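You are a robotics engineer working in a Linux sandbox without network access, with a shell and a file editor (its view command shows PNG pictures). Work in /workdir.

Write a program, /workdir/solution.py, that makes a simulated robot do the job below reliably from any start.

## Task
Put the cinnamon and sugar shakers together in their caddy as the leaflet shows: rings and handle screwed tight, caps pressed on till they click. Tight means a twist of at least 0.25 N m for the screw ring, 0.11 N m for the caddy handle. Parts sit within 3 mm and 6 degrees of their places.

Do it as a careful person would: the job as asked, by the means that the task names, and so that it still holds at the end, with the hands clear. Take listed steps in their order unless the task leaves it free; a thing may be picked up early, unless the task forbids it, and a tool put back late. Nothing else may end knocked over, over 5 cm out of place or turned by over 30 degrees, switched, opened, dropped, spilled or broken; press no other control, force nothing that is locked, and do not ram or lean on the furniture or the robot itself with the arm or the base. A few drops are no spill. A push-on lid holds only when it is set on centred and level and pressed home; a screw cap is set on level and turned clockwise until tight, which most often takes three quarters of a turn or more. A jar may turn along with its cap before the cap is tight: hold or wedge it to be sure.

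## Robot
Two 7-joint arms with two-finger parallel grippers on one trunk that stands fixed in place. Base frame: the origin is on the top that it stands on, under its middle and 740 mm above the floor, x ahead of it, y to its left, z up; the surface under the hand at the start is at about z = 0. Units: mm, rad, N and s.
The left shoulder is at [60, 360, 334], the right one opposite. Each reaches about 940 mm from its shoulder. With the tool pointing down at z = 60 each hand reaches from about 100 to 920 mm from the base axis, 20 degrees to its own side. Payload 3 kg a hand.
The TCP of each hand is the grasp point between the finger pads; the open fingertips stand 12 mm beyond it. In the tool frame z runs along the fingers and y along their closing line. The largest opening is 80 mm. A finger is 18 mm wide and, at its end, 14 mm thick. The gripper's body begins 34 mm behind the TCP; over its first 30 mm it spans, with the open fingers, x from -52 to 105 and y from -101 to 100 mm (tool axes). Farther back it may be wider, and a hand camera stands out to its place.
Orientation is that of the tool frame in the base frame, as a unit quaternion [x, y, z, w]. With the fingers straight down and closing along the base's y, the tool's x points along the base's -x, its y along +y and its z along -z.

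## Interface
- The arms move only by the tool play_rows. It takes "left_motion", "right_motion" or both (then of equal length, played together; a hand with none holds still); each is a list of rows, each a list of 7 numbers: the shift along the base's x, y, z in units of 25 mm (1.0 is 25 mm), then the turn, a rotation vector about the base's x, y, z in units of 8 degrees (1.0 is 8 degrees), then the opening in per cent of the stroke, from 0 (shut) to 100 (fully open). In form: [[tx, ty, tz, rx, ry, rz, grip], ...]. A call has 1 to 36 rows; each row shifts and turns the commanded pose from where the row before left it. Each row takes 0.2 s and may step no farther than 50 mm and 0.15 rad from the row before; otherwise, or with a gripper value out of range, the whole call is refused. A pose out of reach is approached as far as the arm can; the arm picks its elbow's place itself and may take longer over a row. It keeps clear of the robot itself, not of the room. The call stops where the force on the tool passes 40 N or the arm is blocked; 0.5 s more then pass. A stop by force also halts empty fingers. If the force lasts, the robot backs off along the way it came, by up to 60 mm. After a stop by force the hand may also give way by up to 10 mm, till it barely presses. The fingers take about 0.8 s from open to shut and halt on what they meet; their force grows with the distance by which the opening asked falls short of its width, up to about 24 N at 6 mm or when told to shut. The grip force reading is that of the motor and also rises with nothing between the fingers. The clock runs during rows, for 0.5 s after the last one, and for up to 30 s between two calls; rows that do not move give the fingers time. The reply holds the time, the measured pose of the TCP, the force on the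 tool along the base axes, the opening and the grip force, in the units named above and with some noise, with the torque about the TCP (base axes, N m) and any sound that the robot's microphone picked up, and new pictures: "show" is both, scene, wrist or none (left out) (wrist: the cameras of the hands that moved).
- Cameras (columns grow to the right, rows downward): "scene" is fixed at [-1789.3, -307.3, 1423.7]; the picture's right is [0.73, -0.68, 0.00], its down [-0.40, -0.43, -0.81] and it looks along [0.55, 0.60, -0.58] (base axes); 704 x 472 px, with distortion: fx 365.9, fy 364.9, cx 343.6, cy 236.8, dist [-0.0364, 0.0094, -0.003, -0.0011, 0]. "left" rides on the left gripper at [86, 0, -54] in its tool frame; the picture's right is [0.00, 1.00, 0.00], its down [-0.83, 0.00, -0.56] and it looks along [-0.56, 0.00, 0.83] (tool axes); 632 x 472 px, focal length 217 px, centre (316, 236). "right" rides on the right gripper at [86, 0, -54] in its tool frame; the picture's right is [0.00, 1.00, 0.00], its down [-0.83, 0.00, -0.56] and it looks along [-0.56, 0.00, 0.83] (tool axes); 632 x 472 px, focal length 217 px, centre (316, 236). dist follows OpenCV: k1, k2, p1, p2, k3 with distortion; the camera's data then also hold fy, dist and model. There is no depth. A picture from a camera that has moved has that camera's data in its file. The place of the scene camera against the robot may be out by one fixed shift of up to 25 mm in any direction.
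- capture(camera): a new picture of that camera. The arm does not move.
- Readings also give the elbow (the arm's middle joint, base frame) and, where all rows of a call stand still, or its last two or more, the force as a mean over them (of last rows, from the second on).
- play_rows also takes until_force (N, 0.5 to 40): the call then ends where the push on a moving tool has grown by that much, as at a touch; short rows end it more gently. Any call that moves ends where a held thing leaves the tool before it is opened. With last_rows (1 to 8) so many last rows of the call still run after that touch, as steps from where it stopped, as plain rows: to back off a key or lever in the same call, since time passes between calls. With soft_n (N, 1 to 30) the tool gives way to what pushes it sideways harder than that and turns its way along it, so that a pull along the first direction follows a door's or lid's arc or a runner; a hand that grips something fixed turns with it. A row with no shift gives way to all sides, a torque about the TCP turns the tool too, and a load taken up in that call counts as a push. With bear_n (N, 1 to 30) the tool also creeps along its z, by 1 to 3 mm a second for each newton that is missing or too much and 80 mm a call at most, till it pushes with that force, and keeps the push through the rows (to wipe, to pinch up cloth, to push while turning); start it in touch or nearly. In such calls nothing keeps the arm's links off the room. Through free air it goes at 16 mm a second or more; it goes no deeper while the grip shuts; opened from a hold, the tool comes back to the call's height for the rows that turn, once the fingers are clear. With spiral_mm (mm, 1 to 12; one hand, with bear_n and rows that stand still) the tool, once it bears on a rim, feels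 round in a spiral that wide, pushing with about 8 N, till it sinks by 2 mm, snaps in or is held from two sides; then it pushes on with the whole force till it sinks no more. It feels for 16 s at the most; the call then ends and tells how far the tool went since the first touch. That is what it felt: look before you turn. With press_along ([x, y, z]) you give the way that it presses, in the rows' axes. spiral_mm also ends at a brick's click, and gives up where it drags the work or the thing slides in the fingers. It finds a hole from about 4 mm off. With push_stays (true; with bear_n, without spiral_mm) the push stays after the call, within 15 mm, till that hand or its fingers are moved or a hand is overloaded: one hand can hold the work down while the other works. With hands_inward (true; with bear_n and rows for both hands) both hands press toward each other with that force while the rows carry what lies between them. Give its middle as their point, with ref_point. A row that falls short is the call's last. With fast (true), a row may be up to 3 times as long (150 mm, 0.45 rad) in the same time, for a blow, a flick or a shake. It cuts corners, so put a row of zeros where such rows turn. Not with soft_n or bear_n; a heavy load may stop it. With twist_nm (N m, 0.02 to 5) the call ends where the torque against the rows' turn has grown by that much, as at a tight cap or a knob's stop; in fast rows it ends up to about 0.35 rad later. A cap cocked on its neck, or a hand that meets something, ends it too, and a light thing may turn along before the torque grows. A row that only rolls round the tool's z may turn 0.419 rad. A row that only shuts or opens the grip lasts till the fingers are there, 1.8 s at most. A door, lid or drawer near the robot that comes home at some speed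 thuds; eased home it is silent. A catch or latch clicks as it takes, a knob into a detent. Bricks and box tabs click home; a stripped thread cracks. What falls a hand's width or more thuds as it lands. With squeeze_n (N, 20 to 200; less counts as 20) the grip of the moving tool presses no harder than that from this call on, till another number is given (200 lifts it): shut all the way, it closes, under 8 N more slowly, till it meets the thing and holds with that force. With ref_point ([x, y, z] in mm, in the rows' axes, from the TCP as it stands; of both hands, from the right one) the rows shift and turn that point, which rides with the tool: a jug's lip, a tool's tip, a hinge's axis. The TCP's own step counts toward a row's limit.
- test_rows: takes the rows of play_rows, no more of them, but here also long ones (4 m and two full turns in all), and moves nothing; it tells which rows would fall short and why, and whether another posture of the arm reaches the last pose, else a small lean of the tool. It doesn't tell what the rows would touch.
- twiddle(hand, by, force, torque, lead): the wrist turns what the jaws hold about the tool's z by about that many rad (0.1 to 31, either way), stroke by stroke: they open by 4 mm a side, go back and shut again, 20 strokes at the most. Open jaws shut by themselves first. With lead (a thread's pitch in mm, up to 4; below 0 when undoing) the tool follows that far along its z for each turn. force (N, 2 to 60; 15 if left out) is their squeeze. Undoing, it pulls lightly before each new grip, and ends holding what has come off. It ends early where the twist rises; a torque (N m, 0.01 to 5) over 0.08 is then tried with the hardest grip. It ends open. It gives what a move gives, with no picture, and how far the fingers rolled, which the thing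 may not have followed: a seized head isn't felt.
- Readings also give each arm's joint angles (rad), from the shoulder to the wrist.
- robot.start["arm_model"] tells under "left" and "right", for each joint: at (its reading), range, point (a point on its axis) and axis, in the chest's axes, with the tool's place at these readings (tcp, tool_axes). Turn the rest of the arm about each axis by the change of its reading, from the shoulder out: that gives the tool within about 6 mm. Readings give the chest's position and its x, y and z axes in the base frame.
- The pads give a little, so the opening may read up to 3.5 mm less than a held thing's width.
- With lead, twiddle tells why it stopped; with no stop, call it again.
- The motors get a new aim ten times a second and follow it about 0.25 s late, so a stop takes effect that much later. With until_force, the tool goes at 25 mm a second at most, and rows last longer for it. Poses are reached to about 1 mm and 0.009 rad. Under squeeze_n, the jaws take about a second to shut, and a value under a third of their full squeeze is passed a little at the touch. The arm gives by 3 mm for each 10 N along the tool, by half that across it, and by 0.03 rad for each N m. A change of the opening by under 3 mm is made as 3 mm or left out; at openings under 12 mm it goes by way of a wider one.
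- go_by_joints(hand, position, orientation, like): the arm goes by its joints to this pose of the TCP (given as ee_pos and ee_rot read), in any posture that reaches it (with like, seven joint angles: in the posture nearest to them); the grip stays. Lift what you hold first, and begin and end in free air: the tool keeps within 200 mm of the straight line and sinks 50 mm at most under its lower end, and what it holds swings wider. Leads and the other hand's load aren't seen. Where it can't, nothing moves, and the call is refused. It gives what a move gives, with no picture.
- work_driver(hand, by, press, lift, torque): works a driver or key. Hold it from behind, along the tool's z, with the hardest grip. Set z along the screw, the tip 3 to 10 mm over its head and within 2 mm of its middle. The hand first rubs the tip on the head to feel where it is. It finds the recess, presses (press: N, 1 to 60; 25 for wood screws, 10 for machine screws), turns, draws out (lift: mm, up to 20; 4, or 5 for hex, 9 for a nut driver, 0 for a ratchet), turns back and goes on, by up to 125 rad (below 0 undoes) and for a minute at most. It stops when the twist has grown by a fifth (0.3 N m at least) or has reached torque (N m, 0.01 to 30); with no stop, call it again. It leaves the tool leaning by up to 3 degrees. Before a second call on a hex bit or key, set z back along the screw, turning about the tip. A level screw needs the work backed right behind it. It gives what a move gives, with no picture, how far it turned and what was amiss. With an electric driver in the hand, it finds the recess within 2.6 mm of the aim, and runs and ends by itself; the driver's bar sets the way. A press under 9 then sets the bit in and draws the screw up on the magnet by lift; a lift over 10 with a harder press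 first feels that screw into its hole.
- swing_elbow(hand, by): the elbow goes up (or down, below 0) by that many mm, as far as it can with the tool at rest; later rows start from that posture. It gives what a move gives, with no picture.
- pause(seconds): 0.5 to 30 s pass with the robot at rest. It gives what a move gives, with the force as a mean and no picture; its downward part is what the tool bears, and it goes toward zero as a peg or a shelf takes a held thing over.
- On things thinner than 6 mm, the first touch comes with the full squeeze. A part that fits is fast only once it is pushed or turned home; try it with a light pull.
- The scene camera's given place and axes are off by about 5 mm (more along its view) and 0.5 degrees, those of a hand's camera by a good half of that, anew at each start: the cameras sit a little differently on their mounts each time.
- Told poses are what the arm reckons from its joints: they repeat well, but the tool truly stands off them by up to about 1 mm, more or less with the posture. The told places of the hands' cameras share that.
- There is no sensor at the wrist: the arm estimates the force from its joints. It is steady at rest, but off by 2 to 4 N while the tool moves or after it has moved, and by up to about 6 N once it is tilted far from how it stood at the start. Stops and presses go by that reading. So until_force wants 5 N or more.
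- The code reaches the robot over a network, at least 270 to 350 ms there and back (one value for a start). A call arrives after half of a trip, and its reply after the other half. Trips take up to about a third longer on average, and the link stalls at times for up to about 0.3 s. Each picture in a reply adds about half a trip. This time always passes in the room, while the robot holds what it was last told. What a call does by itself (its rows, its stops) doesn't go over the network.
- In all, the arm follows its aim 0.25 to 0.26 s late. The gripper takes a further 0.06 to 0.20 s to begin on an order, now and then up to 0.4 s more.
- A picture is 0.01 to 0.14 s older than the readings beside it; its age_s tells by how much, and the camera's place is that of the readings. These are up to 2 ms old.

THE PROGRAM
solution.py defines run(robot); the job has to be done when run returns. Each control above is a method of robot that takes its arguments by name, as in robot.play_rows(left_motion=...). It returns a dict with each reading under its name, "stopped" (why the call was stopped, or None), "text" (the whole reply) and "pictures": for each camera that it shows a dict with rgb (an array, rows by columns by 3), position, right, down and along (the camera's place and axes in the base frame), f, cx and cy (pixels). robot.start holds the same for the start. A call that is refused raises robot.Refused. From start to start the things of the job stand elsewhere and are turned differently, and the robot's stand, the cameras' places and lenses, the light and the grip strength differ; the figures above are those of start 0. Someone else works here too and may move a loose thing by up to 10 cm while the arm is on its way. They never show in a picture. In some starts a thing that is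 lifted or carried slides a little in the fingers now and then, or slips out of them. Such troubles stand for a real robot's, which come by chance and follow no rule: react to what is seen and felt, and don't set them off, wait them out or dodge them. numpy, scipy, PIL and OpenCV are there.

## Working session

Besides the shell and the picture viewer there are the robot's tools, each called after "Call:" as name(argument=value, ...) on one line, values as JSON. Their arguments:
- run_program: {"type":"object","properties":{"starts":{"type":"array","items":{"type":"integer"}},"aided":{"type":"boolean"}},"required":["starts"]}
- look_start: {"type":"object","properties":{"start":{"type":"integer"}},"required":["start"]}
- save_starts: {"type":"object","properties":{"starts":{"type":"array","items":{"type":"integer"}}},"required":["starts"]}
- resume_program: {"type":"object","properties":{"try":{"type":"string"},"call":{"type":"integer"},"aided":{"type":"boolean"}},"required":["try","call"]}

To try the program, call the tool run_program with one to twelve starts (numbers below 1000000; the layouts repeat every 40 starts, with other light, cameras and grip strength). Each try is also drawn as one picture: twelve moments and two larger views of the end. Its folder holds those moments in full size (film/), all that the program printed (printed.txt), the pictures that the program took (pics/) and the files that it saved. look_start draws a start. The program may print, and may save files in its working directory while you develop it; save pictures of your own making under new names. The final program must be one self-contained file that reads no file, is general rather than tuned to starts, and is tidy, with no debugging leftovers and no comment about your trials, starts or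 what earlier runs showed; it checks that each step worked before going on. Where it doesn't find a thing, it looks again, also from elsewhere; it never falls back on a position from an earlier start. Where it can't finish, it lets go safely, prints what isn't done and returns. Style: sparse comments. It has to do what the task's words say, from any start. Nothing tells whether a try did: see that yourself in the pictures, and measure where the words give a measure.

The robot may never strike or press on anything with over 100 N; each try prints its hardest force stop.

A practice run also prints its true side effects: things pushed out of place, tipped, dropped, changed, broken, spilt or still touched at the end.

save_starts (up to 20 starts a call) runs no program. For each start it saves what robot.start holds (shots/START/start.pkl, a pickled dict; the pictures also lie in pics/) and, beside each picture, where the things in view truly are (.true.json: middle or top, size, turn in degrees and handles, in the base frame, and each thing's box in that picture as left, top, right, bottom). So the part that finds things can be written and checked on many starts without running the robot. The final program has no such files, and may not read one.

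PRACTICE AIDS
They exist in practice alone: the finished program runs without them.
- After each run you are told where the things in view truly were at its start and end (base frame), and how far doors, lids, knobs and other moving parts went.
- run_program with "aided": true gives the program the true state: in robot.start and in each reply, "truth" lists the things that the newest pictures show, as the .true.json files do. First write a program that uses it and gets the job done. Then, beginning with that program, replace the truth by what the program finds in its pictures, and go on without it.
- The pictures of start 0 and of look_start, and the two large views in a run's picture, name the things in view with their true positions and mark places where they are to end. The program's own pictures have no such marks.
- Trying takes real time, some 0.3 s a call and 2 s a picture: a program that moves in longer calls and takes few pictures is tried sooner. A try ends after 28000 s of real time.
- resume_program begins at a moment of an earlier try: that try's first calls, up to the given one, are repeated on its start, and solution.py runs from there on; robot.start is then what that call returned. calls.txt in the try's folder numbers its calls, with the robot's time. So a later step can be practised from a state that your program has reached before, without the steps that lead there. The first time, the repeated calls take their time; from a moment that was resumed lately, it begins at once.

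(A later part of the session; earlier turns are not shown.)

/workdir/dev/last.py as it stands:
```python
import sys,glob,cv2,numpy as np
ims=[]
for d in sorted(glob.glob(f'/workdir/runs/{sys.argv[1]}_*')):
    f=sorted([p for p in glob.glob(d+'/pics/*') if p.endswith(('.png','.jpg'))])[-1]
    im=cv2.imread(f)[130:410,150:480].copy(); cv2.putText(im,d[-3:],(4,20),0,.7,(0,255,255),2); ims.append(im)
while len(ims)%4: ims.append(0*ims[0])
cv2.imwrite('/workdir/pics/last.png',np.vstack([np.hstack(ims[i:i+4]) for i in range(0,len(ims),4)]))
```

Call:
run_program(starts=[434,435,436,437,438,439,440,441,442,427,428,430])

```text
start 434: the program ran to its end; ended at 1096 s after 484 calls; force stops 0; side effects: none; picture: runs/075_start434/film.png
truly, at the start (base frame, mm): shaker caddy middle [274.0, -100.0, 19.0], turned -78.0 degrees; cinnamon shaker middle [253.0, -276.0, 41.0], turned 69.0 degrees; gold sieve middle [378.0, 294.0, 12.0], turned -86.0 degrees; sugar shaker middle [393.0, 83.0, 41.0], turned 180.0 degrees; silver sieve middle [394.0, -78.0, 12.0], turned 127.0 degrees; screw ring middle [188.0, 112.0, 7.0], turned 24.0 degrees; brown cap middle [402.0, -154.0, 8.0], turned -13.0 degrees; screw ring middle [316.0, 167.0, 7.0], turned -151.0 degrees; white cap middle [183.0, 260.0, 8.0], turned -144.0 degrees; caddy handle middle [221.0, 353.0, 77.0], turned 86.0 degrees; leaflet middle [582.0, 42.0, 133.0], turned -87.0 degrees
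truly, at the end (base frame, mm): shaker caddy middle [325.0, -40.0, 19.0], turned -124.0 degrees; cinnamon shaker middle [350.0, -3.0, 49.0], turned -3.0 degrees; sugar shaker middle [301.0, -76.0, 49.0], turned -24.0 degrees; screw ring middle [350.0, -3.0, 86.0], turned -7.0 degrees; brown cap middle [350.0, -3.0, 103.0], turned -14.0 degrees; screw ring middle [301.0, -76.0, 86.0], turned -171.0 degrees; white cap middle [302.0, -76.0, 103.0], turned -44.0 degrees; caddy handle middle [325.0, -40.0, 98.0], turned 17.0 degrees; leaflet middle [623.0, -780.0, 133.0], turned -90.0 degrees
The shakers stand assembled in their caddy.

start 435: the program ran to its end; ended at 1006 s after 441 calls; force stops 0; side effects: none; picture: runs/075_start435/film.png
truly, at the start (base frame, mm): shaker caddy middle [361.0, -156.0, 19.0], turned 155.0 degrees; cinnamon shaker middle [309.0, -277.0, 41.0], turned -130.0 degrees; gold sieve middle [184.0, 114.0, 12.0], turned 71.0 degrees; sugar shaker middle [351.0, 56.0, 41.0], turned 106.0 degrees; silver sieve middle [437.0, 16.0, 12.0], turned -66.0 degrees; screw ring middle [211.0, -100.0, 7.0], turned -144.0 degrees; brown cap middle [174.0, -255.0, 8.0], turned -32.0 degrees; screw ring middle [258.0, 3.0, 7.0], turned -95.0 degrees; white cap middle [337.0, 375.0, 8.0], turned -153.0 degrees; caddy handle middle [339.0, 250.0, 77.0], turned 91.0 degrees; leaflet middle [590.0, -30.0, 133.0], turned -92.0 degrees; handle holder middle [339.0, 250.0, 15.0], turned -89.0 degrees; candied cherry middle [373.0, -495.0, 14.0], turned 20.0 degrees; candied orange middle [374.0, -563.0, 12.0], turned -15.0 degrees; fruit dish middle [317.0, -530.0, 6.0], turned -90.0 degrees; candied pumpkin strip middle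 [319.0, -562.0, 11.0], turned 9.0 degrees
truly, at the end (base frame, mm): shaker caddy middle [341.0, -100.0, 19.0], turned -142.0 degrees; cinnamon shaker middle [377.0, -73.0, 49.0], turned 95.0 degrees; sugar shaker middle [306.0, -128.0, 49.0], turned -93.0 degrees; screw ring middle [377.0, -73.0, 86.0], turned -131.0 degrees; brown cap middle [377.0, -74.0, 103.0], turned -85.0 degrees; screw ring middle [306.0, -128.0, 86.0], turned -104.0 degrees; white cap middle [305.0, -128.0, 103.0], turned 123.0 degrees; caddy handle middle [341.0, -100.0, 98.0], turned 75.0 degrees; leaflet middle [623.0, -780.0, 133.0], turned -90.0 degrees
The shakers stand assembled in their caddy.

start 436: the program ran to its end; ended at 1157 s after 528 calls; force stops 0; side effects: none; picture: runs/075_start436/film.png
truly, at the start (base frame, mm): shaker caddy middle [359.0, -17.0, 19.0], turned 12.0 degrees; cinnamon shaker middle [373.0, -231.0, 41.0], turned -7.0 degrees; gold sieve middle [381.0, -116.0, 12.0], turned 97.0 degrees; sugar shaker middle [99.0, 219.0, 41.0], turned -163.0 degrees; silver sieve middle [208.0, -30.0, 12.0], turned -102.0 degrees; screw ring middle [165.0, 62.0, 7.0], turned -172.0 degrees; brown cap middle [194.0, -153.0, 8.0], turned 26.0 degrees; screw ring middle [289.0, 186.0, 7.0], turned -172.0 degrees; white cap middle [264.0, 102.0, 8.0], turned -23.0 degrees; caddy handle middle [218.0, 285.0, 77.0], turned 86.0 degrees; leaflet middle [597.0, -103.0, 133.0], turned -85.0 degrees; candied cherry middle [373.0, -495.0, 14.0], turned 20.0 degrees; candied cherry middle [317.0, -498.0, 14.0], turned -1.0 degrees; candied orange middle [374.0, -563.0, 12.0], turned -15.0 degrees; fruit dish middle [317.0, -530.0, 6.0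], turned -90.0 degrees
truly, at the end (base frame, mm): shaker caddy middle [319.0, -40.0, 19.0], turned 59.0 degrees; cinnamon shaker middle [297.0, -78.0, 49.0], turned 173.0 degrees; sugar shaker middle [342.0, -1.0, 49.0], turned 97.0 degrees; screw ring middle [297.0, -78.0, 86.0], turned -176.0 degrees; brown cap middle [297.0, -78.0, 103.0], turned 38.0 degrees; screw ring middle [342.0, -1.0, 86.0], turned 160.0 degrees; white cap middle [342.0, -1.0, 103.0], turned -42.0 degrees; caddy handle middle [319.0, -40.0, 98.0], turned 144.0 degrees; leaflet middle [623.0, -780.0, 133.0], turned -90.0 degrees
Trying again with the first ring: it slipped out of the fingers
Trying again with the second ring: it slipped out of the fingers
Trying again with the second ring: it slipped out of the fingers
The shakers stand assembled in their caddy.

start 437: the program ran to its end; ended at 1156 s after 497 calls; force stops 0; side effects: none; picture: runs/075_start437/film.png
truly, at the start (base frame, mm): shaker caddy middle [292.0, -10.0, 19.0], turned -90.0 degrees; cinnamon shaker middle [448.0, -56.0, 41.0], turned 1.0 degrees; sugar shaker middle [376.0, 159.0, 41.0], turned 3.0 degrees; silver sieve middle [324.0, -175.0, 12.0], turned 177.0 degrees; screw ring middle [220.0, -242.0, 7.0], turned 59.0 degrees; screw ring middle [437.0, 24.0, 7.0], turned 180.0 degrees; white cap middle [274.0, 163.0, 8.0], turned 76.0 degrees; caddy handle middle [388.0, 293.0, 77.0], turned 65.0 degrees; leaflet middle [617.0, 37.0, 133.0], turned -90.0 degrees; handle holder middle [388.0, 293.0, 15.0], turned -115.0 degrees; candied cherry middle [373.0, -496.0, 14.0], turned 20.0 degrees; candied cherry middle [317.0, -499.0, 14.0], turned -1.0 degrees; candied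 orange middle [374.0, -563.0, 12.0], turned -15.0 degrees; fruit dish middle [317.0, -530.0, 6.0], turned -90.0 degrees; candied orange middle [261.0, -497.0, 12.0], turned 18.0 degrees; candied pumpkin strip middle [319.0, -562.0, 11.0], turned 9.0 degrees
truly, at the end (base frame, mm): shaker caddy middle [291.0, -11.0, 19.0], turned -89.0 degrees; cinnamon shaker middle [289.0, 32.0, 49.0], turned -158.0 degrees; sugar shaker middle [292.0, -55.0, 49.0], turned 177.0 degrees; silver sieve middle [292.0, -55.0, 95.0], turned -5.0 degrees; screw ring middle [292.0, -55.0, 86.0], turned 111.0 degrees; brown cap middle [289.0, 32.0, 103.0], turned 49.0 degrees; screw ring middle [289.0, 32.0, 86.0], turned -172.0 degrees; white cap middle [292.0, -55.0, 103.0], turned 60.0 degrees; caddy handle middle [291.0, -11.0, 98.0], turned 55.0 degrees; leaflet middle [623.0, -780.0, 133.0], turned -90.0 degrees
Trying again with the brown cap: it slipped out of the fingers
The shakers stand assembled in their caddy.

start 438: the program ran to its end; ended at 1103 s after 488 calls; force stops 0; side effects: none; picture: runs/075_start438/film.png
truly, at the start (base frame, mm): shaker caddy middle [304.0, 68.0, 19.0], turned 70.0 degrees; cinnamon shaker middle [403.0, -217.0, 41.0], turned -54.0 degrees; gold sieve middle [184.0, -243.0, 12.0], turned -21.0 degrees; sugar shaker middle [132.0, -18.0, 41.0], turned -125.0 degrees; silver sieve middle [397.0, -92.0, 12.0], turned 59.0 degrees; screw ring middle [275.0, -126.0, 7.0], turned -175.0 degrees; brown cap middle [439.0, -392.0, 8.0], turned -93.0 degrees; screw ring middle [435.0, 154.0, 7.0], turned 119.0 degrees; white cap middle [418.0, 54.0, 8.0], turned 13.0 degrees; caddy handle middle [170.0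, 221.0, 77.0], turned 65.0 degrees; candied cherry middle [373.0, -595.0, 14.0], turned 20.0 degrees; leaflet middle [597.0, -170.0, 133.0], turned -85.0 degrees; candied cherry middle [317.0, -598.0, 14.0], turned -1.0 degrees; candied orange middle [374.0, -663.0, 12.0], turned -15.0 degrees; fruit dish middle [317.0, -630.0, 6.0], turned -90.0 degrees; candied pumpkin strip middle [319.0, -662.0, 11.0], turned 9.0 degrees
truly, at the end (base frame, mm): shaker caddy middle [322.0, 21.0, 19.0], turned 113.0 degrees; cinnamon shaker middle [338.0, -19.0, 49.0], turned 127.0 degrees; sugar shaker middle [304.0, 63.0, 49.0], turned 72.0 degrees; screw ring middle [304.0, 63.0, 86.0], turned -176.0 degrees; brown cap middle [338.0, -20.0, 103.0], turned -44.0 degrees; screw ring middle [338.0, -19.0, 86.0], turned 83.0 degrees; white cap middle [304.0, 62.0, 103.0], turned 18.0 degrees; caddy handle middle [322.0, 21.0, 98.0], turned 61.0 degrees; leaflet middle [623.0, -880.0, 133.0], turned -90.0 degrees; candied orange middle [374.0, -663.0, 12.0], turned -15.0 degrees; candied pumpkin strip middle [319.0, -662.0, 11.0], turned 9.0 degrees; candied cherry middle [373.0, -595.0, 14.0], turned 20.0 degrees
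The shakers stand assembled in their caddy.

start 439: the program ran to its end; ended at 1098 s after 488 calls; force stops 0; side effects: none; picture: runs/075_start439/film.png
truly, at the start (base frame, mm): shaker caddy middle [143.0, 76.0, 19.0], turned 168.0 degrees; cinnamon shaker middle [449.0, -237.0, 41.0], turned -64.0 degrees; gold sieve middle [374.0, 107.0, 12.0], turned -29.0 degrees; sugar shaker middle [287.0, 83.0, 41.0], turned -107.0 degrees; silver sieve middle [231.0, -188.0, 12.0], turned 128.0 degrees; screw ring middle [286.0, -58.0, 7.0], turned 18.0 degrees; brown cap middle [430.0, -60.0, 8.0], turned 110.0 degrees; screw ring middle [334.0, -143.0, 7.0], turned 175.0 degrees; white cap middle [335.0, 246.0, 8.0], turned 37.0 degrees; caddy handle middle [229.0, 283.0, 77.0], turned 69.0 degrees; leaflet middle [582.0, 57.0, 133.0], turned -87.0 degrees; handle holder middle [229.0, 283.0, 15.0], turned -111.0 degrees; candied cherry middle [373.0, -445.0, 14.0], turned 20.0 degrees
truly, at the end (base frame, mm): shaker caddy middle [320.0, 40.0, 19.0], turned 126.0 degrees; cinnamon shaker middle [346.0, 5.0, 49.0], turned 109.0 degrees; gold sieve middle [347.0, 5.0, 95.0], turned 115.0 degrees; sugar shaker middle [295.0, 75.0, 49.0], turned 60.0 degrees; silver sieve middle [295.0, 75.0, 95.0], turned -46.0 degrees; screw ring middle [295.0, 75.0, 86.0], turned 10.0 degrees; brown cap middle [347.0, 5.0, 103.0], turned 109.0 degrees; screw ring middle [346.0, 5.0, 86.0], turned 168.0 degrees; white cap middle [295.0, 75.0, 103.0], turned 8.0 degrees; caddy handle middle [320.0, 40.0, 98.0], turned 36.0 degrees; leaflet middle [623.0, -730.0, 133.0], turned -90.0 degrees
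The shakers stand assembled in their caddy.

start 440: the program ran to its end; ended at 1029 s after 458 calls; force stops 0; side effects: none; picture: runs/075_start440/film.png
truly, at the start (base frame, mm): shaker caddy middle [160.0, -85.0, 19.0], turned 173.0 degrees; cinnamon shaker middle [208.0, 17.0, 41.0], turned 31.0 degrees; gold sieve middle [390.0, 230.0, 12.0], turned -134.0 degrees; sugar shaker middle [239.0, 212.0, 41.0], turned 22.0 degrees; silver sieve middle [239.0, -251.0, 12.0], turned 9.0 degrees; screw ring middle [385.0, -143.0, 7.0], turned 73.0 degrees; brown cap middle [303.0, -9.0, 8.0], turned -49.0 degrees; screw ring middle [304.0, 104.0, 7.0], turned 163.0 degrees; white cap middle [297.0, -95.0, 8.0], turned 135.0 degrees; leaflet middle [574.0, -21.0, 133.0], turned -95.0 degrees; candied cherry middle [373.0, -496.0, 14.0], turned 20.0 degrees; candied cherry middle [317.0, -499.0, 14.0], turned -1.0 degrees; candied orange middle [374.0, -563.0, 12.0], turned -15.0 degrees; fruit dish middle [317.0, -530.0, 6.0], turned -90.0 degrees; candied orange middle [261.0, -497.0, 12.0], turned 18.0 degrees; candied pumpkin strip middle [319.0, -562.0, 11.0], turned 9.0 degrees
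truly, at the end (base frame, mm): shaker caddy middle [403.0, 100.0, 19.0], turned 98.0 degrees; cinnamon shaker middle [409.0, 56.0, 49.0], turned -166.0 degrees; sugar shaker middle [398.0, 143.0, 49.0], turned 115.0 degrees; screw ring middle [398.0, 143.0, 86.0], turned 95.0 degrees; brown cap middle [409.0, 57.0, 103.0], turned -36.0 degrees; screw ring middle [409.0, 56.0, 86.0], turned 162.0 degrees; white cap middle [398.0, 144.0, 103.0], turned 163.0 degrees; caddy handle middle [403.0, 100.0, 98.0], turned 16.0 degrees; leaflet middle [623.0, -780.0, 133.0], turned -90.0 degrees
The shakers stand assembled in their caddy.

start 441: the program ran to its end; ended at 1121 s after 489 calls; force stops 0; side effects: none; picture: runs/075_start441/film.png
truly, at the start (base frame, mm): shaker caddy middle [301.0, 145.0, 19.0], turned 58.0 degrees; cinnamon shaker middle [209.0, -211.0, 41.0], turned -100.0 degrees; gold sieve middle [388.0, 297.0, 12.0], turned 92.0 degrees; sugar shaker middle [468.0, 292.0, 41.0], turned 44.0 degrees; silver sieve middle [138.0, -108.0, 12.0], turned 134.0 degrees; screw ring middle [269.0, -19.0, 7.0], turned -41.0 degrees; screw ring middle [168.0, 195.0, 7.0], turned -46.0 degrees; white cap middle [377.0, 374.0, 8.0], turned -12.0 degrees; caddy handle middle [246.0, 306.0, 77.0], turned 59.0 degrees; leaflet middle [510.0, 24.0, 133.0], turned -85.0 degrees; handle holder middle [246.0, 306.0, 15.0], turned -121.0 degrees
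truly, at the end (base frame, mm): shaker caddy middle [340.0, -97.0, 19.0], turned -101.0 degrees; cinnamon shaker middle [349.0, -53.0, 49.0], turned 127.0 degrees; sugar shaker middle [332.0, -141.0, 49.0], turned 167.0 degrees; screw ring middle [332.0, -141.0, 86.0], turned -35.0 degrees; brown cap middle [348.0, -54.0, 103.0], turned -165.0 degrees; screw ring middle [349.0, -53.0, 86.0], turned 36.0 degrees; white cap middle [332.0, -140.0, 103.0], turned -76.0 degrees; caddy handle middle [340.0, -97.0, 98.0], turned 119.0 degrees; leaflet middle [623.0, -680.0, 133.0], turned -90.0 degrees
The shakers stand assembled in their caddy.

start 442: the program ran to its end; ended at 1020 s after 457 calls; force stops 0; side effects: none; picture: runs/075_start442/film.png
truly, at the start (base frame, mm): shaker caddy middle [316.0, -65.0, 19.0], turned 6.0 degrees; gold sieve middle [297.0, 221.0, 12.0], turned -50.0 degrees; silver sieve middle [389.0, -192.0, 12.0], turned -12.0 degrees; screw ring middle [124.0, -131.0, 7.0], turned 85.0 degrees; brown cap middle [265.0, -196.0, 8.0], turned -63.0 degrees; screw ring middle [279.0, 38.0, 7.0], turned 89.0 degrees; white cap middle [354.0, 88.0, 8.0], turned 18.0 degrees; caddy handle middle [429.0, 230.0, 77.0], turned 87.0 degrees; leaflet middle [576.0, -55.0, 133.0], turned -97.0 degrees; handle holder middle [429.0, 230.0, 15.0], turned -93.0 degrees
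truly, at the end (base frame, mm): shaker caddy middle [378.0, -62.0, 19.0], turned -81.0 degrees; cinnamon shaker middle [371.0, -19.0, 49.0], turned -97.0 degrees; sugar shaker middle [384.0, -106.0, 49.0], turned -57.0 degrees; screw ring middle [371.0, -19.0, 86.0], turned 87.0 degrees; brown cap middle [372.0, -20.0, 103.0], turned -45.0 degrees; screw ring middle [384.0, -106.0, 86.0], turned 47.0 degrees; white cap middle [384.0, -106.0, 103.0], turned 6.0 degrees; caddy handle middle [378.0, -62.0, 98.0], turned 74.0 degrees; leaflet middle [623.0, -880.0, 133.0], turned -90.0 degrees; candied orange middle [374.0, -663.0, 12.0], turned -15.0 degrees; candied pumpkin strip middle [319.0, -662.0, 11.0], turned 9.0 degrees; candied cherry middle [373.0, -596.0, 14.0], turned 20.0 degrees
The shakers stand assembled in their caddy.

start 427: the program ran to its end; ended at 1193 s after 530 calls; force stops 0; side effects: none; picture: runs/075_start427/film.png
truly, at the start (base frame, mm): shaker caddy middle [165.0, 62.0, 19.0], turned 0.0 degrees; cinnamon shaker middle [343.0, -133.0, 41.0], turned -20.0 degrees; gold sieve middle [356.0, 323.0, 12.0], turned 9.0 degrees; sugar shaker middle [154.0, 172.0, 41.0], turned -171.0 degrees; silver sieve middle [202.0, -170.0, 12.0], turned -69.0 degrees; screw ring middle [330.0, 45.0, 7.0], turned 43.0 degrees; brown cap middle [74.0, -79.0, 8.0], turned 166.0 degrees; screw ring middle [330.0, 236.0, 7.0], turned -26.0 degrees; white cap middle [351.0, 148.0, 8.0], turned 94.0 degrees; caddy handle middle [231.0, 243.0, 77.0], turned 71.0 degrees; leaflet middle [529.0, 161.0, 133.0], turned -89.0 degrees
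truly, at the end (base frame, mm): shaker caddy middle [400.0, -219.0, 19.0], turned -160.0 degrees; cinnamon shaker middle [441.0, -203.0, 49.0], turned 89.0 degrees; sugar shaker middle [360.0, -234.0, 49.0], turned 60.0 degrees; screw ring middle [441.0, -203.0, 86.0], turned -49.0 degrees; brown cap middle [441.0, -203.0, 103.0], turned -178.0 degrees; screw ring middle [360.0, -234.0, 86.0], turned -98.0 degrees; white cap middle [360.0, -234.0, 103.0], turned 67.0 degrees; leaflet middle [573.0, -730.0, 133.0], turned -90.0 degrees
Trying again with the silver sieve: the jaws missed the silver sieve and stand 0 mm apart
Trying again with the first ring: it slipped out of the fingers
The shakers stand assembled in their caddy.

start 428: the program ran to its end; ended at 1344 s after 641 calls; force stops 0; side effects: none; picture: runs/075_start428/film.png
truly, at the start (base frame, mm): shaker caddy middle [272.0, -111.0, 19.0], turned -90.0 degrees; cinnamon shaker middle [423.0, -287.0, 41.0], turned 124.0 degrees; gold sieve middle [292.0, -284.0, 12.0], turned 130.0 degrees; sugar shaker middle [469.0, 217.0, 41.0], turned 122.0 degrees; silver sieve middle [145.0, -205.0, 12.0], turned 51.0 degrees; screw ring middle [446.0, -424.0, 7.0], turned 59.0 degrees; brown cap middle [351.0, -191.0, 8.0], turned -176.0 degrees; screw ring middle [333.0, 119.0, 7.0], turned 38.0 degrees; white cap middle [113.0, 50.0, 8.0], turned -21.0 degrees; caddy handle middle [183.0, 202.0, 77.0], turned 66.0 degrees; leaflet middle [589.0, -116.0, 133.0], turned -85.0 degrees; candied cherry middle [373.0, -595.0, 14.0], turned 20.0 degrees; candied cherry middle [317.0, -598.0, 14.0], turned -1.0 degrees; candied orange middle [374.0, -663.0, 12.0], turned -15.0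 degrees; fruit dish middle [317.0, -630.0, 6.0], turned -90.0 degrees; candied pumpkin strip middle [319.0, -662.0, 11.0], turned 9.0 degrees
truly, at the end (base frame, mm): shaker caddy middle [339.0, -18.0, 19.0], turned -44.0 degrees; cinnamon shaker middle [306.0, 12.0, 49.0], turned -57.0 degrees; sugar shaker middle [371.0, -49.0, 49.0], turned -133.0 degrees; screw ring middle [306.0, 12.0, 86.0], turned 83.0 degrees; brown cap middle [306.0, 12.0, 103.0], turned 161.0 degrees; screw ring middle [371.0, -49.0, 86.0], turned -47.0 degrees; white cap middle [370.0, -50.0, 103.0], turned -2.0 degrees; caddy handle middle [339.0, -18.0, 98.0], turned -67.0 degrees; leaflet middle [623.0, -880.0, 133.0], turned -90.0 degrees; candied orange middle [374.0, -663.0, 12.0], turned -15.0 degrees; candied pumpkin strip middle [319.0, -662.0, 11.0], turned 9.0 degrees; candied cherry middle [373.0, -595.0, 14.0], turned 20.0 degrees
Trying again with the first ring: it slipped out of the fingers
Trying again with the brown cap: it slipped out of the fingers
The shakers stand assembled in their caddy.

start 430: the program ran to its end; ended at 1072 s after 487 calls; force stops 0; side effects: none; picture: runs/075_start430/film.png
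truly, at the start (base frame, mm): shaker caddy middle [191.0, -6.0, 19.0], turned -141.0 degrees; cinnamon shaker middle [405.0, -319.0, 41.0], turned -8.0 degrees; gold sieve middle [198.0, 198.0, 12.0], turned 9.0 degrees; sugar shaker middle [73.0, 135.0, 41.0], turned -79.0 degrees; silver sieve middle [418.0, -30.0, 12.0], turned 111.0 degrees; screw ring middle [302.0, -152.0, 7.0], turned -129.0 degrees; brown cap middle [426.0, -119.0, 8.0], turned -101.0 degrees; screw ring middle [341.0, -4.0, 7.0], turned 91.0 degrees; white cap middle [288.0, 120.0, 8.0], turned 124.0 degrees; caddy handle middle [419.0, 235.0, 77.0], turned 74.0 degrees; leaflet middle [596.0, -77.0, 133.0], turned -93.0 degrees; handle holder middle [419.0, 235.0, 15.0], turned -106.0 degrees
truly, at the end (base frame, mm): shaker caddy middle [318.0, 0.0, 19.0], turned -153.0 degrees; cinnamon shaker middle [358.0, 21.0, 49.0], turned 173.0 degrees; gold sieve middle [358.0, 21.0, 95.0], turned 150.0 degrees; sugar shaker middle [280.0, -21.0, 49.0], turned -81.0 degrees; silver sieve middle [280.0, -20.0, 95.0], turned -111.0 degrees; screw ring middle [358.0, 21.0, 86.0], turned -129.0 degrees; brown cap middle [358.0, 21.0, 103.0], turned -94.0 degrees; screw ring middle [280.0, -21.0, 86.0], turned -32.0 degrees; white cap middle [280.0, -20.0, 103.0], turned 101.0 degrees; caddy handle middle [318.0, 0.0, 98.0], turned 59.0 degrees; leaflet middle [623.0, -780.0, 133.0], turned -90.0 degrees
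The shakers stand assembled in their caddy.
```

```bash
cd /workdir && sed -i 's/\[130:410,150:480\]/[70:350,150:480]/' dev/last.py && python3 dev/last.py 075; awk '{print $4}' runs/075_start428/calls.txt | uniq -c | awk '{n+=$1; if ($1>9 || $2=="twiddle") printf "%s:%s x%s; ", n,$2,$1}'; echo; md5sum solution.py runs/075_start428/solution.py; grep -n "^ *log(\|open(\|pickle\|truth\|/workdir" solution.py; grep -n "#" solution.py | grep -v "# ----"
```

```text
71:play_rows x10; 245:play_rows x28; 308:play_rows x36; 329:go_by_joints x15; 353:go_by_joints x16; 385:play_rows x21; 431:play_rows x35; 582:play_rows x21; 592:twiddle x2; 611:play_rows x19; 
c6aef73218862f8766d1db644cf01eeb  solution.py
c6aef73218862f8766d1db644cf01eeb  runs/075_start428/solution.py
72:    stack: tuple = ()   # solid discs (radius, from z, to z) above its foot
73:    block: tuple = ()   # half length, half width and height, if it is a block
74:    rims: tuple = ()    # sharp circles (radius, z, x)
75:    bands: tuple = ()   # finer circles, which tell its ends apart when it lies on its side
76:    rests: tuple = ()   # pitches in degrees at which it may lie after a fall
77:    grip: float = 0     # height at which it is held
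78:    width: float = 0    # opening of the jaws on it
79:    opening: float = 0  # opening of the jaws round it
80:    sag: float = 4      # how far it may slide down in the jaws and still be held firmly
81:    seat: float = 0     # height of its foot once it is set in its place
82:    entry: float = 0    # how far above that it can catch
```

View /workdir/pics/last.png

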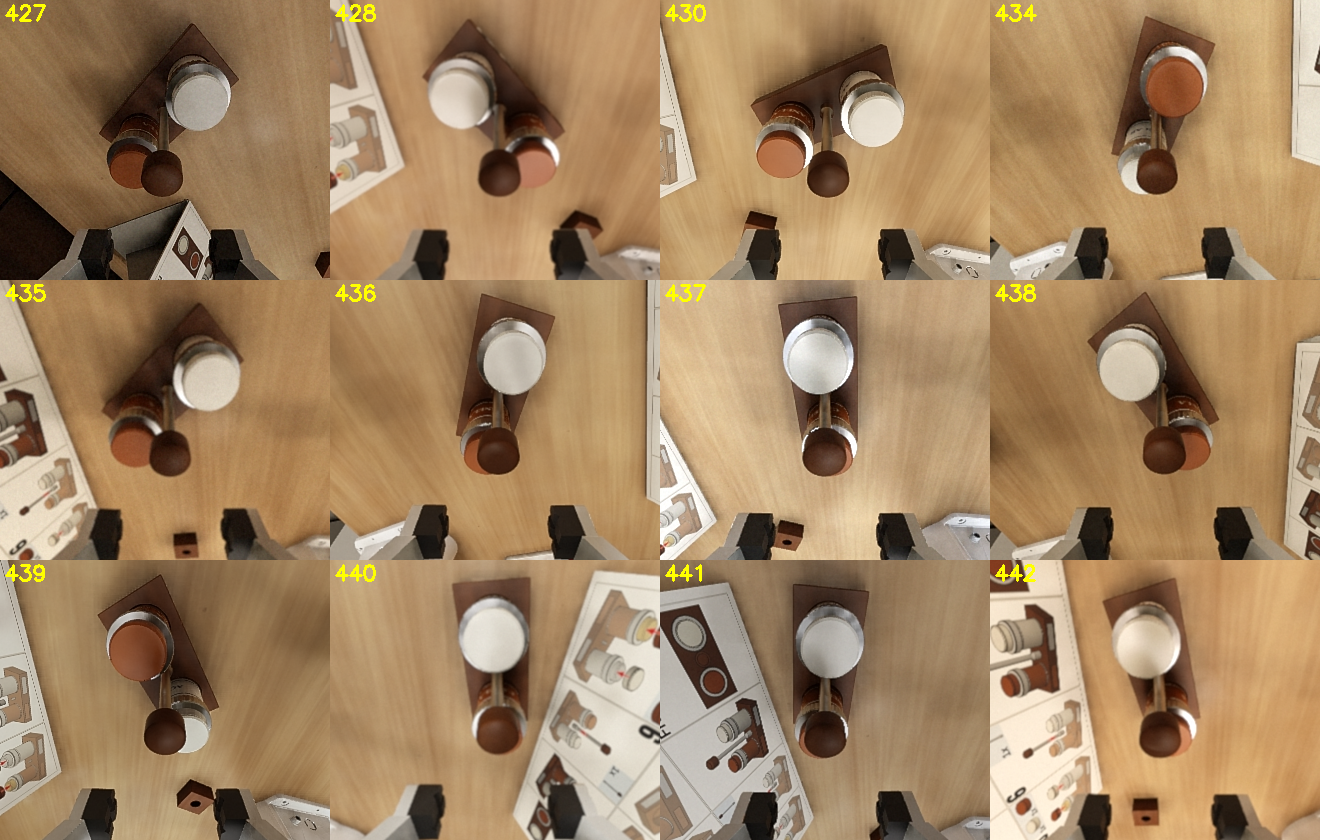

